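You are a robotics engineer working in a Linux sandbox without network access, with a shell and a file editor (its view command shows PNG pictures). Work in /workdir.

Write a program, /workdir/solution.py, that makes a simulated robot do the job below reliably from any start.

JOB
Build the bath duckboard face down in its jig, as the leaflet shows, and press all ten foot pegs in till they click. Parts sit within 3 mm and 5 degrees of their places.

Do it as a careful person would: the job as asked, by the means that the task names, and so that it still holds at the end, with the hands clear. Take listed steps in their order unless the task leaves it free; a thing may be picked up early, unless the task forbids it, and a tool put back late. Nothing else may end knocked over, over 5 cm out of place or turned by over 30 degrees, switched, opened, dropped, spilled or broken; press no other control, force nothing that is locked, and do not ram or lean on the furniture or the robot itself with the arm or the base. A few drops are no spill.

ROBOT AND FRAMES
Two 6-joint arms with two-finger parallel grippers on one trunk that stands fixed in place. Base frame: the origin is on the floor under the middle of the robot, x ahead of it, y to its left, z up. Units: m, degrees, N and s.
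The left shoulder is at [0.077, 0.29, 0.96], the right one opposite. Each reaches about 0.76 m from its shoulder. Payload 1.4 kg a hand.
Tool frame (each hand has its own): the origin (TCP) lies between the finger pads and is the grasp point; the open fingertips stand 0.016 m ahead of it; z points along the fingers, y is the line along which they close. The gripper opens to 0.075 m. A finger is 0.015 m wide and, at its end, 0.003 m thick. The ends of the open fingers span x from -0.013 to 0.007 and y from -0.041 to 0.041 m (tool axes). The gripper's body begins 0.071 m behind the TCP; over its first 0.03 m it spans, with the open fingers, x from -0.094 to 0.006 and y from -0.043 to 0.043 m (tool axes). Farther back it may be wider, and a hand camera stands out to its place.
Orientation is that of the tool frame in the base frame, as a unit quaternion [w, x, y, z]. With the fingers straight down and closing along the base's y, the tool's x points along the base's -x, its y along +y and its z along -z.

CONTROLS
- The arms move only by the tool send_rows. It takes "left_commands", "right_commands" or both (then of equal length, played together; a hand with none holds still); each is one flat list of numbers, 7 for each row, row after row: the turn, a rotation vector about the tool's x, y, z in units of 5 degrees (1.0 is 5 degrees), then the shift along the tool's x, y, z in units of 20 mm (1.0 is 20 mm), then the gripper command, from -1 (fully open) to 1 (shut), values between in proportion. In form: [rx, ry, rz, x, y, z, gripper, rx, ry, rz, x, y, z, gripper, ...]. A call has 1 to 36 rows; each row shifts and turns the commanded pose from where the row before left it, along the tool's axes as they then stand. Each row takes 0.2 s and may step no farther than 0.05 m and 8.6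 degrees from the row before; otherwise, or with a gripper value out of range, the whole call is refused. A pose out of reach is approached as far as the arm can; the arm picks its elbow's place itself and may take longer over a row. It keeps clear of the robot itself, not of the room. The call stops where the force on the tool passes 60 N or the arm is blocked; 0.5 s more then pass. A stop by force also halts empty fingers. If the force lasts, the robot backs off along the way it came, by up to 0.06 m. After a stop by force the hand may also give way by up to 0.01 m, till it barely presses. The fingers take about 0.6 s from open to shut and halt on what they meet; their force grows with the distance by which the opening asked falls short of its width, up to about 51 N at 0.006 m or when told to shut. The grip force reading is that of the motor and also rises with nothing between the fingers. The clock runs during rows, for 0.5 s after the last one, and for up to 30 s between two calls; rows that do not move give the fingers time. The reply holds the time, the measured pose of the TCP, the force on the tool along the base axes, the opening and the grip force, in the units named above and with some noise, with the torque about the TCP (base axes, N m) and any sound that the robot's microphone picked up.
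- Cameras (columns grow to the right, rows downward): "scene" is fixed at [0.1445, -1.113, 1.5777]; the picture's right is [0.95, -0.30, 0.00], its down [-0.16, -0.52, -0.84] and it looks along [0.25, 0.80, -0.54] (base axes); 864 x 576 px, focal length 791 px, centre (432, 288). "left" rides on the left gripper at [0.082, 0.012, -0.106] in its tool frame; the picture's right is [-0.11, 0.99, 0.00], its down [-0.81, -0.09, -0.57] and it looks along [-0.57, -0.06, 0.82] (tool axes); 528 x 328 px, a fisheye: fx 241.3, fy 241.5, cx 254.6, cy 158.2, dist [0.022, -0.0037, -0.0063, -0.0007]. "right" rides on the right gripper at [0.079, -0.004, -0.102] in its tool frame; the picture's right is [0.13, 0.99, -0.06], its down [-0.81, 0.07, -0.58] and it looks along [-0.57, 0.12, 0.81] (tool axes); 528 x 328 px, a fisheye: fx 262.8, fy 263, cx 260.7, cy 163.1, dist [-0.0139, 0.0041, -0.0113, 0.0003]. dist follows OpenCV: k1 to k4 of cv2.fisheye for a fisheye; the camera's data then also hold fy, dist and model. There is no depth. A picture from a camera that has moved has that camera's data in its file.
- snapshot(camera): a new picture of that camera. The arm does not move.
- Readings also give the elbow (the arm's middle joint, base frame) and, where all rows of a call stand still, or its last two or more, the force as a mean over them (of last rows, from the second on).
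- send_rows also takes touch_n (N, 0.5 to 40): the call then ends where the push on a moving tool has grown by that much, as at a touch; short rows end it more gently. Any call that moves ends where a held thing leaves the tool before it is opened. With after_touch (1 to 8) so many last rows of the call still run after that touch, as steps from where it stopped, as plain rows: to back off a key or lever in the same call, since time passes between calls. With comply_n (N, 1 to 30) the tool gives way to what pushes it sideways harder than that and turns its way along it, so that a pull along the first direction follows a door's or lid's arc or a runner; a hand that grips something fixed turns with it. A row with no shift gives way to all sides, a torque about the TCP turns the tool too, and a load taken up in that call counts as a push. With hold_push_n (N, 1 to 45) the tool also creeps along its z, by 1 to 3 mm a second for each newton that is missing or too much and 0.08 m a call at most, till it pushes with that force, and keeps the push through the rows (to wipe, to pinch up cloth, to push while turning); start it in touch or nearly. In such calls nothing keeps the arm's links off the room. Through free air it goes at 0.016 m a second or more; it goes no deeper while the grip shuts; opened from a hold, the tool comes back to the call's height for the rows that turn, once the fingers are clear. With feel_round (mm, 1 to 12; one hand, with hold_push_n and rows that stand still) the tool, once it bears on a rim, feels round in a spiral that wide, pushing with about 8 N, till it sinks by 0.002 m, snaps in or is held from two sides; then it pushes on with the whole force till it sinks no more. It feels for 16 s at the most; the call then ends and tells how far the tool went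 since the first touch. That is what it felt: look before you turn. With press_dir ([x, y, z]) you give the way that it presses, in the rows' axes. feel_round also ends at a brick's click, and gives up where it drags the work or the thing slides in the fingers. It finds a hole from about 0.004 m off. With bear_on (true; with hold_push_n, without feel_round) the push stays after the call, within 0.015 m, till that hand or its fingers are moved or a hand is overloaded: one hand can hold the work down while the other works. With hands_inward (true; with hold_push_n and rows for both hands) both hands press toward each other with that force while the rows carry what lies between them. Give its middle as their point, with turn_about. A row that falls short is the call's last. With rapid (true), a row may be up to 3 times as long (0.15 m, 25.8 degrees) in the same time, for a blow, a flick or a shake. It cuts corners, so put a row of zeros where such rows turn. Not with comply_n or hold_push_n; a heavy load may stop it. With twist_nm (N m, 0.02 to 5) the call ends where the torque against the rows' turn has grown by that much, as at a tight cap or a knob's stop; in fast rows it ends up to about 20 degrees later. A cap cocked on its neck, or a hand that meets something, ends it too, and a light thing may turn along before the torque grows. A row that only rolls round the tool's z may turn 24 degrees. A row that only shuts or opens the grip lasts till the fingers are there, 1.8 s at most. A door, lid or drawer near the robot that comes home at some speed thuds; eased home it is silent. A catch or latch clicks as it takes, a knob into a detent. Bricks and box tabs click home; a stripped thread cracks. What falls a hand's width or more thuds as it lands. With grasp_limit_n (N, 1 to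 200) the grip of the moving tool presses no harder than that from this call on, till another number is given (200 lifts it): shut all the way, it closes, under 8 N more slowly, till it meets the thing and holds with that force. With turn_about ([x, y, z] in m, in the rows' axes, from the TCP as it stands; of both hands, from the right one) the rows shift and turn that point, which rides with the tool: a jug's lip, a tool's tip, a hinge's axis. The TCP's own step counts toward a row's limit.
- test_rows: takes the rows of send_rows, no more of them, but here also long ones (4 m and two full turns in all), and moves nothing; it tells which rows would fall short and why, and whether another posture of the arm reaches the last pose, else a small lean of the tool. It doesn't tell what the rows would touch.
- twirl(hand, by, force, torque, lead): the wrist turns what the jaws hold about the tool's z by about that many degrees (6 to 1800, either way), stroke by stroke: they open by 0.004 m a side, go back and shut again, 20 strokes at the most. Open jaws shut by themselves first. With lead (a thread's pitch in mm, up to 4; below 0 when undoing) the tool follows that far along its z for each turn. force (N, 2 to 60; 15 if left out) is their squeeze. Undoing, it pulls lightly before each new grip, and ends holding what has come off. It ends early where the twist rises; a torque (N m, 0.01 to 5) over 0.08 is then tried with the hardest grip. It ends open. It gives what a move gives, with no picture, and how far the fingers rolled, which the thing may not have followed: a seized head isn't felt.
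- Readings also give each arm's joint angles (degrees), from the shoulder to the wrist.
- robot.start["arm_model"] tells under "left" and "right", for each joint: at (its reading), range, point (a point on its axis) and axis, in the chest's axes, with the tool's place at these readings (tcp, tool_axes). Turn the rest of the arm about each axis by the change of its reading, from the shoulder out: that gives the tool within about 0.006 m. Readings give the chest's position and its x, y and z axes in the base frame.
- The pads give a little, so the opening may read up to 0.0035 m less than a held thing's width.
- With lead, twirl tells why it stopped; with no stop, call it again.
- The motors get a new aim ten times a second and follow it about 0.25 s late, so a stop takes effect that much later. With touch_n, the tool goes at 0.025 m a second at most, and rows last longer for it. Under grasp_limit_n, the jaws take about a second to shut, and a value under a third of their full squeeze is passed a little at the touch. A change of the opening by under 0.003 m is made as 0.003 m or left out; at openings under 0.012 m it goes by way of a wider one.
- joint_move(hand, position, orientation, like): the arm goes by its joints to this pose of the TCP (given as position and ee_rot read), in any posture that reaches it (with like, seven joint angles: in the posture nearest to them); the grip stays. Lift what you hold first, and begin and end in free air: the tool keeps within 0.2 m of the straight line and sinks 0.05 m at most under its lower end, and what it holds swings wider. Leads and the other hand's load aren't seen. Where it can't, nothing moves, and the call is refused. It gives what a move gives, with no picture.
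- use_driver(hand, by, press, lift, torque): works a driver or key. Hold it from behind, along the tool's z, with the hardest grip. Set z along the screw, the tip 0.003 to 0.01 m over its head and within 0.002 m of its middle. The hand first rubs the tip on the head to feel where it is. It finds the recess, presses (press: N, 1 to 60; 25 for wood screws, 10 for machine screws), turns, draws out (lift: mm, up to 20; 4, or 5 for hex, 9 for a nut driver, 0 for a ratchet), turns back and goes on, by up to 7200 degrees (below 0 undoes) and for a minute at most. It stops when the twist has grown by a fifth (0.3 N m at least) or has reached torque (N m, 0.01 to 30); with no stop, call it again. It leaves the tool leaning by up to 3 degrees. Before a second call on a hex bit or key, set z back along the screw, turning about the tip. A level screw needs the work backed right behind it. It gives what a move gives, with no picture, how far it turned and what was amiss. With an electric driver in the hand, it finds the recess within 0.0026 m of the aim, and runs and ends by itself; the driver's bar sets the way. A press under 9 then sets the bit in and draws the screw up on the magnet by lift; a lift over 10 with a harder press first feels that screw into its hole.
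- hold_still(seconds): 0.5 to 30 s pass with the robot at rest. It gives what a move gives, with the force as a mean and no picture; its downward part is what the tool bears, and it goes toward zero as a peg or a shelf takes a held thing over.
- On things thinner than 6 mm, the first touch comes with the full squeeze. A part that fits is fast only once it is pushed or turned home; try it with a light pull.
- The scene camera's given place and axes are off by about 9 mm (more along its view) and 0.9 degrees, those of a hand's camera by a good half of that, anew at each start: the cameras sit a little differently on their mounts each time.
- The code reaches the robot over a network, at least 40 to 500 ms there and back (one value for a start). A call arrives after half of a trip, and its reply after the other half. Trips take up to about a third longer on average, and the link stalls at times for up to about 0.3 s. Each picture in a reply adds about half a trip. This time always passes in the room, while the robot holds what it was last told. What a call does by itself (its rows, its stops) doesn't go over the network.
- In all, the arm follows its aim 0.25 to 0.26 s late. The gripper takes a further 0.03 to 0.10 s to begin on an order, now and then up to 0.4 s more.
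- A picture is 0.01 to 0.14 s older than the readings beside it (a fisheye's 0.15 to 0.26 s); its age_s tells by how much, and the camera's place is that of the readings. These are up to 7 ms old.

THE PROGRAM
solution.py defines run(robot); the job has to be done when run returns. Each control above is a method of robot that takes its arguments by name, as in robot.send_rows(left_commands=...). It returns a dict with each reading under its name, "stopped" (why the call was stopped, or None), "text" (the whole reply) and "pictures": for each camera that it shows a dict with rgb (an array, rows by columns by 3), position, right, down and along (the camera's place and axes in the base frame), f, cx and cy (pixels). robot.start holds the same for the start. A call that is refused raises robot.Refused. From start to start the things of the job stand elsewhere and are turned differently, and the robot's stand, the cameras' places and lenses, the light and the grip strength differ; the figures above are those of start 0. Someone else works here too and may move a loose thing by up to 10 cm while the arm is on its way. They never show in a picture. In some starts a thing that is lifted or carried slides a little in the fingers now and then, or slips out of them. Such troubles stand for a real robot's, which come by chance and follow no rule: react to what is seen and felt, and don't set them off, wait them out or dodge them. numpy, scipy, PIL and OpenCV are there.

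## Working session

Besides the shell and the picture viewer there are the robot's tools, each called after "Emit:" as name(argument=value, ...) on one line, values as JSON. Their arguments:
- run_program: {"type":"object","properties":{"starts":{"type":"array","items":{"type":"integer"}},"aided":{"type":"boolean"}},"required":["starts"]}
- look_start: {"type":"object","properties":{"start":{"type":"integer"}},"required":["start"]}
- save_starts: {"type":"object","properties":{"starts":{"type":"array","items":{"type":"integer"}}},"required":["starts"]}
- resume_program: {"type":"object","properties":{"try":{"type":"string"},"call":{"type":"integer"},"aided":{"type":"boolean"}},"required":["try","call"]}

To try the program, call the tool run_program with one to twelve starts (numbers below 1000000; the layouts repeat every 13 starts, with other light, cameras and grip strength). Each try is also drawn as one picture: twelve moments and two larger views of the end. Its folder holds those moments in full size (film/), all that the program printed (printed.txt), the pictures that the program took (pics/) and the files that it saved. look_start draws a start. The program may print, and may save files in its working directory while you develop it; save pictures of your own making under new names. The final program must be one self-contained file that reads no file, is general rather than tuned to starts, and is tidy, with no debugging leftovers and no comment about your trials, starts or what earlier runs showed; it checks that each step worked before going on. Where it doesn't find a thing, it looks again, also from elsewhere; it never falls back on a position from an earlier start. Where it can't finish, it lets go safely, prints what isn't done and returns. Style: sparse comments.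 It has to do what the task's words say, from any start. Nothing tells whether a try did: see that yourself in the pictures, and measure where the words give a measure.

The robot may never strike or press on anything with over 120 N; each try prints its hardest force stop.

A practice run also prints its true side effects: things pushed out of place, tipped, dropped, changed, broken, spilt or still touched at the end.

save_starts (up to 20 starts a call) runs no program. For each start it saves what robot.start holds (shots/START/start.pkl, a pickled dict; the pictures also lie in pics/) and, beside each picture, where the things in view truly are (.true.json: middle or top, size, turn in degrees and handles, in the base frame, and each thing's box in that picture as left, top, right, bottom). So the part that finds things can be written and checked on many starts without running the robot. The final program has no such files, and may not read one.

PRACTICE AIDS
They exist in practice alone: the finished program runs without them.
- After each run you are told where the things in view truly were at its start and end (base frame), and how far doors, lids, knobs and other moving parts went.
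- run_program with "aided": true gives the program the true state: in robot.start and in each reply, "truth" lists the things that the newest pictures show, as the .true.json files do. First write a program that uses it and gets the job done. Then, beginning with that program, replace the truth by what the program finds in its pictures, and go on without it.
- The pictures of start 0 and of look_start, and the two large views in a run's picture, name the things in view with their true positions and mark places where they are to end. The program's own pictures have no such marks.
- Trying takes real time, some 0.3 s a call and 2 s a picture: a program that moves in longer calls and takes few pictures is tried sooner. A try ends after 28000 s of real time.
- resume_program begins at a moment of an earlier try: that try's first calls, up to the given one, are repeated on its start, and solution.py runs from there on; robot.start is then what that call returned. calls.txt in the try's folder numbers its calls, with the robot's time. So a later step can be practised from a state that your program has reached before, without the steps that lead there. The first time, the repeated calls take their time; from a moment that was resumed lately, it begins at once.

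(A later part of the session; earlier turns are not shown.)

```bash
cd /workdir && ls && wc -l src/*.py
```

```text
bak
build.sh
cal.pkl
cal2.pkl
cal3.pkl
crop.py
dev.py
e1.py
e2.py
e3.py
e4.py
e5.py
e6.py
ed.py
fingerfit.py
handeye.pkl
jigfit.py
mont.py
n.sh
obs5.pkl
pegs.pkl
pics
runs
shots
show.py
sim.py
sim2.py
sm.py
solution.py
src
src_023
src_bak10
start0
t1.py
t10.py
t11.py
t12.py
t13.py
t14.py
t15.py
t16.py
t17.py
t18.py
t19.py
t2.py
t20.py
t21.py
t22.py
t23.py
t24.py
t25.py
t26.py
t27.py
t28.py
t29.py
t3.py
t30.py
t31.py
t32.py
t33.py
t34.py
t35.py
t36.py
t37.py
t4.py
t40.py
t41.py
t42.py
t43.py
t44.py
t45.py
t5.py
t6.py
t60.py
t61.pkl
t61.py
t62.py
t63.py
t64.py
t65.py
t66.py
t67.py
t68.py
t7.py
t8.py
t9.py
tt.py
v
   128 src/arm.py
   101 src/belief.py
    55 src/cam.py
    70 src/debug.py
   276 src/find.py
    89 src/fit.py
   367 src/job.py
   132 src/kin.py
    22 src/main.py
    61 src/old_fit.py
    80 src/old_pegs.py
   388 src/old_top.py
   372 src/pegs.py
    90 src/plan.py
   152 src/shapes.py
   299 src/world.py
    12 src/x1.py
    38 src/x10.py
    12 src/x11.py
    31 src/x12.py
    29 src/x13.py
    32 src/x14.py
    46 src/x15.py
    20 src/x16.py
    81 src/x17.py
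    81 src/x18.py
    47 src/x19.py
    31 src/x2.py
    19 src/x20.py
     7 src/x21.py
    11 src/x22.py
     7 src/x23.py
    21 src/x3.py
    21 src/x4.py
    18 src/x5.py
    16 src/x6.py
    21 src/x7.py
    49 src/x8.py
    15 src/x9.py
    47 src/x_probe.py
  3394 total
```

```bash
cd /workdir && cat src/pegs.py
```

```text
Hop = collections.namedtuple("Hop", "peg arm grasp opening goal")
ANGLES, HOLDS = 72, 74
TILTS = np.arange(-35, 61, 5) * DEG
LEANS = np.arange(-24, 25, 8) * DEG
Pinch = collections.namedtuple("Pinch", "along low opening lengthwise drawback")
PINCHES = [Pinch(0.0, 0.0, 0.032, False, 0.0),  # round the head
           Pinch(0.011, 0.001, 0.046, True, 2.0),  # from head to tip
           Pinch(0.015, 0.003, 0.020, False, 1.5),  # round the shank
           Pinch(0.0, 0.012, 0.026, True, 2.0)]  # by the head's faces, above the shank
PINCHED, PIVOTED = [1, 2.2, 0.1, 2, 0.5, 2], [2, 10, 0.1, 3, 0.5, 5]
GRIP_DEPTH = 0.002  # how far the fingertips reach past the middle of a head that is to be pressed


def level_frame(T):
    """A level frame at a peg's head that turns with a lying peg."""
    return pose(about(2, 0 if stance(T) else np.arctan2(-T[1, 2], -T[0, 2])), apply(T, HEAD))


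def peg_grasps(T, scale, cramped):
    """Sets of tool poses round a peg, each with its opening, its costs and the holds that result.

    A hold is the peg's angle in the fingers in steps of 5 degrees; in the last two they close along it.
    """
    frame, tip, way = level_frame(T), -T[:3, 2], stance(T)
    cramped = cramped and not way
    for along, low, opening, lengthwise, drawback in PINCHES[:1 if way else 4 if cramped else 2]:
        yaw, tilt, lean, aside = choices(np.arange(0, 360, 10 if way else 15 if cramped else 90) * DEG,
                                         TILTS[TILTS >= 0] if way > 0 else TILTS, [0] if way else LEANS,
                                         [0, -0.004, 0.004] if cramped else [0])
        R = frame[:3, :3] @ tool_axes(yaw, tilt, lean)
        local = tip @ R
        skew = np.abs(np.arcsin(np.minimum(np.abs(local[:, 1]), 1)) / DEG - 90 * lengthwise)
        angle = np.arctan2(local[:, 0], local[:, 2]) / DEG
        ahead = (np.abs(angle) < 63) & (not lengthwise)
        keep = (skew < 40) & (~ahead | ((skew < 10) & (along == 0)))
        back = np.where(ahead & (way == 0), GRIP_DEPTH - (local @ (fingertips(0) - PADS).T).max(1), along)
        middle = frame[:3, 3] + np.outer(back, tip) + np.outer(aside, frame[:3, 1])
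        poses = tips_at(R, middle, frame[2, 3] + (-GRIP_DEPTH if way else low - scale * HEAD_R), opening)
        costs = (drawback + (lean / (12 * DEG)) ** 2 + (skew / 20) ** 2 + 50 * np.abs(aside) + 0.3 * (tilt / (30 * DEG) - 0.6) ** 2
                 + (np.maximum(tilt / DEG - (50 if way else 40), 0) / 6) ** 2)
        holds = np.where(lengthwise, ANGLES + (local[:, 1] > 0), np.round(angle / 5).astype(int) % ANGLES)
        yield poses[keep], opening, costs[keep], holds[keep]


class Pegger(Builder):
    """Brings the pegs to their holes and presses them home."""

    def __init__(self, robot):
        super().__init__(robot)
        self.home, self.clicked, self.presses = {}, 0, collections.Counter()
        self.sweep = None

    @property
    def tip(self):
        return -PEG_L * self.scale * UP

    def sockets(self):
        return [(bar, hole * self.scale) for bar in self.all_of("batten") if self.in_jig(bar) for hole in BATTEN_HOLES]

    def mouth(self, index):
        bar, hole = self.sockets()[index]
        return apply(bar.T, hole)

    def open_sockets(self):
        return [k for k in range(len(self.sockets())) if k not in self.home]

    def socket_of(self, peg):
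        """The number of the hole in which a peg stands, or None."""
        return next((k for k in self.open_sockets() if stance(peg.T) > 0 and norm((peg.place - self.mouth(k))[:2]) < 0.007
                     and apply(peg.T, self.tip)[2] < self.mouth(k)[2] - 0.003), None)

    def loose_pegs(self):
        return [peg for peg in self.all_of("peg") if peg not in self.home.values()]

    def note_pegs(self, view, focus=np.inf):
        """Adds the pegs that a view shows; those near its focus count as seen well."""
        if not any(self.refit(view, block, [0.2, 0.2, 1.5, 3, 3, 0.5]) or len(trace(view, block.shape, block.T)[0]) < 40
                   for block in self.all_of("block")):
            self.note_block(view)
        shape, things = PegShape(self.scale), self.all_of("jig", "block", "slat", "batten")
        guesses = [*usual_pegs(view, self.scale, self.level, things, map(self.mouth, self.open_sockets())),
                   *(leaning_pegs(view, self.scale, self.level, things) if self.sweep else ())]
        for found in find_pegs(view, shape, guesses, things, self.all_of("peg")):
            peg = Thing("peg", shape, found.T)
            peg.doubt = 1.5 * inv(found.information)
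            peg.sure = (stance(peg.T) > 0 and found.count >= 24 and not self.in_jig(peg)) or norm((peg.place - focus)[:2]) < 0.04
            note("found peg", "ULD"[1 - stance(peg.T)], apply(peg.T, HEAD) * 1000, -peg.T[:3, 2], found.support, found.count)
            self.things.append(peg)

    def inspect(self, point, distance=0.17):
        """Looks closely at a spot and notes anew what lies there."""
        point = np.minimum(point, [1, 1, self.level + 0.03])
        self.forget([peg for peg in self.loose_pegs() if norm((peg.place - point)[:2]) < 0.03])
        self.note_pegs(self.look_at(self.nearest(point), point, distance), point)

    def views_of(self, kind):
        for x, y in ((0.04, 0), (0, -0.08), (0.11, 0), (0, 0.08), (-0.08, 0)):
            for point in [apply(thing.T, [x, y, 0]) for thing in self.all_of(kind)]:
                with contextlib.suppress(Failure):
                    yield self.look_at(self.nearest(point), point, 0.25 if kind == "block" else 0.2)

    def survey_pegs(self):
        """Makes sure of the pegs that are known; while none of them is promising, looks ever farther afield."""
        while True:
            if doubtful := [peg for peg in self.loose_pegs() if not peg.sure]:
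                self.inspect(apply(doubtful[0].T, 2 * HEAD))
                continue
            if any(self.snags_at(peg.T) < 2 for peg in self.loose_pegs()):
                return
            self.sweep = self.sweep or itertools.chain(self.views_of("block"), self.overviews(), self.views_of("jig"),
                                                       self.views(), self.views_of("block"), self.views())
            if not (view := next(self.sweep, None)):
                return
            self.note_pegs(view)

    def peg_lay_bys(self):
        """Poses for a lying peg on the free table between the arms."""
        spots = np.c_[(*choices([0.29, 0.26, 0.33], [-0.08, 0.08, 0.0], [self.level - MAT + HEAD_R * self.scale]),)]
        fixed = [thing for thing in self.things if thing.kind != "peg"]
        room = np.minimum(*(np.minimum(clearance(shift(spots), np.zeros((1, 4)), things, 0) - enough, 0)
                            for things, enough in ((fixed, 0.069), (self.things, 0.04))))
        return [lying(spot, yaw * DEG, self.scale) for spot in spots[np.argsort(-room, kind="stable")[:2]] for yaw in range(0, 360, 15)]

    def posture(self, arm, poses):
        q = arm.motors(poses)
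        return strain(arm, poses) + 0.1 * q[..., 4] ** 2 + 0.05 * q[..., 5] ** 2

    def grip_costs(self, arm, T, real):
        """For each hold, the cost of the best hand round a peg at this pose, and that hand's pose and opening."""
        table, best = np.full(HOLDS, np.inf), {}
        floor = min(apply(T, HEAD)[2] - HEAD_R, self.level) - 0.004
        skip = [] if real else self.loose_pegs()
        for poses, opening, costs, holds in peg_grasps(T, self.scale, real):
            costs = costs + self.posture(arm, poses) + real * self.reluctance(T, holds)
            able = np.flatnonzero(np.isfinite(costs))
            costs[able] += crowding(self.gap(poses[able], opening, skip, floor) + 0.0015, 0.0055) * 2
            for k in able:
                if costs[k] < table[holds[k]]:
                    table[holds[k]], best[holds[k]] = costs[k], (inv(level_frame(T)) @ poses[k], opening)
        return table, best

    def next_hop(self):
        """Shares the pegs out among the holes; returns the first carry of the cheapest route, by way of lay-bys or not."""
        pegs, lay_bys, empty = self.loose_pegs(), self.peg_lay_bys(), self.open_sockets()
        stations = [peg.T for peg in pegs] + lay_bys + [shift(self.mouth(k) + HEAD_H * self.scale * UP) for k in empty]
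        first, last = len(pegs), len(pegs) + len(lay_bys)
        grips = [[self.grip_costs(arm, T, k < first) for k, T in enumerate(stations)] for arm in self.arms]
        takes = np.array([[table for table, _ in row] for row in grips])

        def hop(source, costs, goal):
            side, hold = np.unravel_index(costs.argmin(), costs.shape)
            return Hop(pegs[source], self.arms[side], *grips[side][source][1][hold], goal)

        for source, peg in enumerate(pegs):
            if self.socket_of(peg) is not None and np.isfinite(takes[:, source].min()):
                return hop(source, takes[:, source], self.socket_of(peg))
        puts = takes.copy()
        puts[:, first:last, :ANGLES] = np.min([np.roll(takes[:, first:last, :ANGLES], k, 2) + 0.2 * k * k for k in range(-4, 5)], 0)
        puts[:, :first] = takes[:, last:] = np.inf
        puts[:, last:] += [[30 * self.presses[k]] for k in empty]
        carries = takes[:, :, None] + puts[:, None] + 4
        carries[:, [k for k, peg in enumerate(pegs) if self.in_jig(peg)], last:] = np.inf
        hops = carries.min((0, 3))
        routes = csgraph.shortest_path(hops)
        totals = np.minimum(routes[:first, last:], 1000)
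        # The arms press least hard at the far holes, so these come first, while the parts can still give.
        far = [100 * max(norm((self.mouth(k) - BASES[self.nearest(self.mouth(k)).side])[:2]), 0.55) for k in empty]
        source, socket = min(zip(*linear_sum_assignment(totals)), key=lambda pair: (totals - far)[pair])
        note("routes", [totals[pair] for pair in zip(*linear_sum_assignment(totals))])
        if totals[source, socket] == 1000:
            self.forget(pegs)
            raise Failure("no peg is within reach")
        target = (hops[source] + routes[:, last + socket]).argmin()
        return hop(source, carries[:, source, target], (lay_bys + empty)[target - first])

    def see_peg(self, view, peg):
        """Makes sure of a peg's place, unless something stands in the way."""
        others = [thing for thing in self.all_of("jig", "block", "slat", "batten", "peg") if thing is not peg]
        if self.socket_of(peg) is not None:
            self.see_standing(view, peg, self.socket_of(peg))
        elif stance(peg.T) or len(trace(view, peg.shape, peg.T, others)[0]) > 0.7 * len(trace(view, peg.shape, peg.T)[0]) > 18:
            if not self.refit(view, peg, peg.doubt + covariance([2, 2, 0, 1.5, 1.5, 1.5]), 0.55) and self.snags_at(peg.T) < 2:
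                raise Failure("the peg is not where it was")

    def see_standing(self, view, peg, index):
        """Finds how far a peg sticks out of its hole."""
        self.refit(view, self.sockets()[index][0], [0.2, 0.1, 0.2, 0.5, 0.5, 0.3])
        peg.T = shift(self.mouth(index) + (HEAD_H + 0.005) * UP)
        if not self.refit(view, peg, [2, 2, 0.1, 0.7, 0.7, 5], 0.55):
            raise Failure("the peg is not in its hole")

    def take_peg(self, arm, peg, grasp, opening):
        def over(height):
            return shift(height * UP) @ level_frame(peg.T) @ grasp

        arm.opening = opening
        self.travel(arm, over(0.03))
        self.see_peg(self.look(arm), peg)
        arm.settle(over(0.014 if stance(peg.T) > 0 else 0.02))
        arm.slide(over(0 if stance(peg.T) > 0 else -0.004))
        note("at grasp", six(inv(over(0)) @ arm.T) * U6, "dz", (arm.T - over(0))[2, 3] * 1000)
        if norm((arm.T - over(0))[:3, 3]) > 0.012:
            raise Failure("the hand did not get to the peg")
        arm.grip(0)
        note("closed", arm.width * 1000)
        if arm.width < 0.002:
            raise Failure("the fingers did not close on the peg")
        local = inv(arm.T) @ peg.T
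        lengthwise = arm.width > 0.022 or 0.0058 < arm.width < 0.011
        axis = unit(local[:3, 2] * ([0, 1, 0] if lengthwise else [1, 0, 1]) + [1e-6, 0, 0])
        across = unit(np.cross([0, 1, 0], axis))
        R = np.c_[across, np.cross(axis, across), axis]
        pivot = self.tip / 2 if arm.width > 0.022 else HEAD
        arm.held, arm.hold = peg, pose(R, apply(local, pivot) * [1, 0, 1] - R @ pivot)
        note("hold", apply(arm.hold, HEAD) * 1000, np.arctan2(-arm.hold[0, 2], -arm.hold[2, 2]) / DEG)

    def draw_out(self, arm):
        """Lifts the held peg clear; a dither frees one that binds in the block."""
        start = arm.T
        arm.lift(0.036)
        for height in (0.036, 0.045, 0.06, 0.0):
            note("drawn", (arm.T - start)[:3, 3] * 1000)
            if (arm.T - start)[2, 3] > 0.029:
                return
            arm.glide(shift(height * UP) @ start)
        arm.held = None
        raise Failure("the peg sticks fast")

    def put_axes(self, arm, T, pivot, leans, floor):
        """The best tool axes that bring the held peg to a pose, leant about a point of it if need be."""
        roll, lean = choices(np.arange(0, 360, 5) * DEG, np.array(leans) * DEG)
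        poses = T @ shift(pivot) @ pose(about(2, roll) @ about(1, lean), np.zeros(3)) @ shift(-pivot) @ inv(arm.hold)
        costs = self.posture(arm, poses) + (lean / (6 * DEG)) ** 2 + (poses[:, 2, 1] / 0.25) ** 2
        best, cost = cheapest(costs, lambda some: crowding(self.gap(poses[some], arm.width + 0.008, [arm.held], floor), 0.004))
        if best is None:
            raise Failure("the peg cannot be put there as it is held")
        note("put", cost, "tilt", -np.arcsin(poses[best, 2, 0]) / DEG, "lean", lean[best] / DEG, "q", arm.motors(poses[best]) / DEG)
        return poses[best]

    def lay_peg(self, arm, T):
        peg, floor = arm.held, self.level - MAT
        tool = self.put_axes(arm, T, HEAD, range(-90, 91, 5), floor - 0.008)
        lowest = min(apply(tool @ arm.hold, self.tip)[2], apply(tool, hand_balls(arm.width)[:, :3])[:, 2].min(), floor)
        tool = shift((floor - lowest) * UP) @ tool
        self.travel(arm, shift(0.02 * UP) @ tool)
        arm.slide(shift(-0.002 * UP) @ tool)
        peg.T, arm.held = arm.T @ arm.hold, None
        note("laid", (arm.T - tool)[:3, 3] * 1000, apply(peg.T, HEAD) * 1000, -peg.T[:3, 2])
        arm.grip(arm.width + 0.004)
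        arm.grip(arm.width + 0.006)
        arm.lift(0.03)
        self.inspect(apply(peg.T, 2 * HEAD))

    def insert(self, arm, index):
        """Sets the held peg's shank into a hole, trying where the hole most likely is after each miss."""
        peg, bar = arm.held, self.sockets()[index][0]

        def plan():
            home = shift(self.mouth(index) + (HEAD_H + 0.002) * UP)
            R = self.put_axes(arm, home, self.tip, range(-6, 7, 2), self.level)[:3, :3]
            return R, about(2, arm.motors(pose(R, self.mouth(index)))[0])

        def over(offset, height):
            return pose(R, self.mouth(index) + axes @ [*offset, height] - R @ apply(arm.hold, self.tip))

        def miss():
            return (apply(arm.T @ arm.hold, self.tip) - self.mouth(index)) @ axes

        for _ in self.till_jig_shows():
            R, axes = plan()
            self.travel(arm, over((0, 0), 0.03))
            self.refit(self.see_held(arm, PINCHED), bar, [0.2, 0.1, 0.2, 0.5, 0.5, 0.3])
        note("hold", apply(arm.hold, HEAD) * 1000, np.arctan2(-arm.hold[0, 2], -arm.hold[2, 2]) / DEG)
        R, axes = plan()
        spots = np.mgrid[-18:19, -8:9].transpose(1, 2, 0) * 0.0005
        chance, drift = 1 / (1 + ((spots / [0.003, 0.0013]) ** 2).sum(2)) ** 2, np.array([0.001, 0.0])
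        for attempt in range(18):
            aim = spots.reshape(-1, 2)[ndimage.gaussian_filter(chance, 2).argmax()]
            arm.settle(over(aim - drift, 0.007))
            if attempt % 4 == 0:
                view = self.see_held(arm, [0.5, 1.5, 0.1, 0.5, 0.3, 0.5], PIVOTED if attempt else PINCHED)
                self.refit(view, bar, [0.1, 0.1, 0.1, 0.5, 0.5, 0.3])
                note("hold", apply(arm.hold, HEAD) * 1000, np.arctan2(-arm.hold[0, 2], -arm.hold[2, 2]) / DEG)
            above = miss()
            arm.slide(over(aim - drift, -0.008))
            landed = miss()
            note("try", aim * 1000, drift * 1000, "above", above * 1000, "landed", landed * 1000)
            if landed[2] < -0.0015:
                arm.bear(over(landed[:2], -0.006), [3, 5, 7, 7, 7], 1.2)
                note("deeper", miss() * 1000)
                if miss()[2] < -0.007:
                    return
            # A tip that misses skids outward, so the hole is nowhere along its track.
            track = np.linspace([min(landed[0], aim[0]), landed[1]], landed[:2], 6)
            chance *= 1 - 0.9 * np.exp(-(norm(spots[:, :, None] - track, axis=3).min(2) / 0.0015) ** 4)
            drift[1] += 0.6 * np.clip(landed[1] - aim[1], -0.003, 0.003)
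            arm.lift(0.007)
        raise Failure("the peg did not go into its hole")

    def press(self, arm, index):
        """Presses the held peg ever harder till it clicks, twisting it to and fro so that it does not bind."""
        peg, arm.held, before = arm.held, None, arm.clicks
        top = (arm.T @ arm.hold)[:3, 3]
        twist = about(2, 12 * DEG * np.sin(np.arange(1, 13) * np.pi / 6))
        poses = pose(twist, [*top[:2], self.mouth(index)[2] + HEAD_H + 0.002]) @ shift(-top) @ arm.T
        self.presses[index] += 1
        with contextlib.suppress(Failure):
            for force in (15, 19, 22, 24, 24, 27, 27, 31):
                arm.bear(poses, np.full(len(poses), force), 1.0)
                note("push", force, ((arm.T @ arm.hold)[:3, 3] - self.mouth(index) - HEAD_H * UP) @ about(2, arm.q[0]) * 1000, arm.reply[arm.side + "_force"] @ about(2, arm.q[0]), true("peg", top), arm.clicks - before)
                if arm.clicks > before:
                    break
            arm.bear(poses[-1], force * np.array([1, 1, 0.55, 0.3, 0.1, 0.03]))
        peg.T = arm.T @ arm.hold
        note("eased", (peg.place - self.mouth(index) - HEAD_H * UP) * 1000)
        if arm.clicks == before and self.refit(self.look(arm), peg, PIVOTED, 0.7) and self.socket_of(peg) is None:
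            arm.held, arm.hold = peg, inv(arm.T) @ peg.T
            raise Failure("the peg is not in its hole")
        peg.T = shift(self.mouth(index) + (HEAD_H + 0.005) * UP)
        arm.grip(0.03)
        arm.lift(0.025)

    def release_peg(self, arm, peg):
        """Lays down a peg that is still held, or else just draws the hand back."""
        peg.sure = False
        if arm.held:
            peg.T = arm.T @ arm.hold
        if arm.held and arm.width > 0.002:
            with contextlib.suppress(Failure):
                arm.lift(0.03)
                return self.lay_peg(arm, max(self.peg_lay_bys(), key=lambda T: T[0, 2] - norm(T[:3, 3] - BASES[arm.side])))
        with contextlib.suppress(Failure):
            self.let_go(arm, 0.012)

    def move_peg(self, peg, arm, grasp, opening, goal):
        note("HOP", "ULD"[1 - stance(peg.T)], peg.place * 1000, arm.side, "tilt", -np.arcsin(grasp[2, 0]) / DEG, "lean", np.arcsin(grasp[2, 1]) / DEG, "open", opening * 1000, goal if isinstance(goal, int) else "lay-by")
        source, before, standing = peg.place, arm.clicks, self.socket_of(peg) is not None
        try:
            self.take_peg(arm, peg, grasp, opening)
            if not standing:
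                self.draw_out(arm)
                if not isinstance(goal, int):
                    return self.lay_peg(arm, goal)
                if not 0.011 < arm.width < 0.02:
                    raise Failure("the peg is not held by its head")
                self.insert(arm, goal)
            self.press(arm, goal)
        except Failure as trouble:
            note("FAILED", trouble, arm.width * 1000)
            self.snags.append(source)
            self.release_peg(arm, peg)
        if isinstance(goal, int) and (arm.clicks > before or self.presses[goal] > 4):
            self.home[goal], peg.T, self.sweep = peg, shift(self.mouth(goal) + HEAD_H * self.scale * UP), None
            self.clicked += arm.clicks > before
            checkpoint(self, f"peg{len(self.home)}")

    def press_all(self):
        for view in self.views_of("block"):
            self.note_pegs(view)
            if len(self.all_of("peg")) >= len(self.sockets()):
                break
        for _ in range(60):
            if not self.open_sockets():
                return
            self.seek_jig()
            with contextlib.suppress(Failure):
                self.survey_pegs()
                if not self.loose_pegs():
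                    return
                self.move_peg(*self.next_hop())
```

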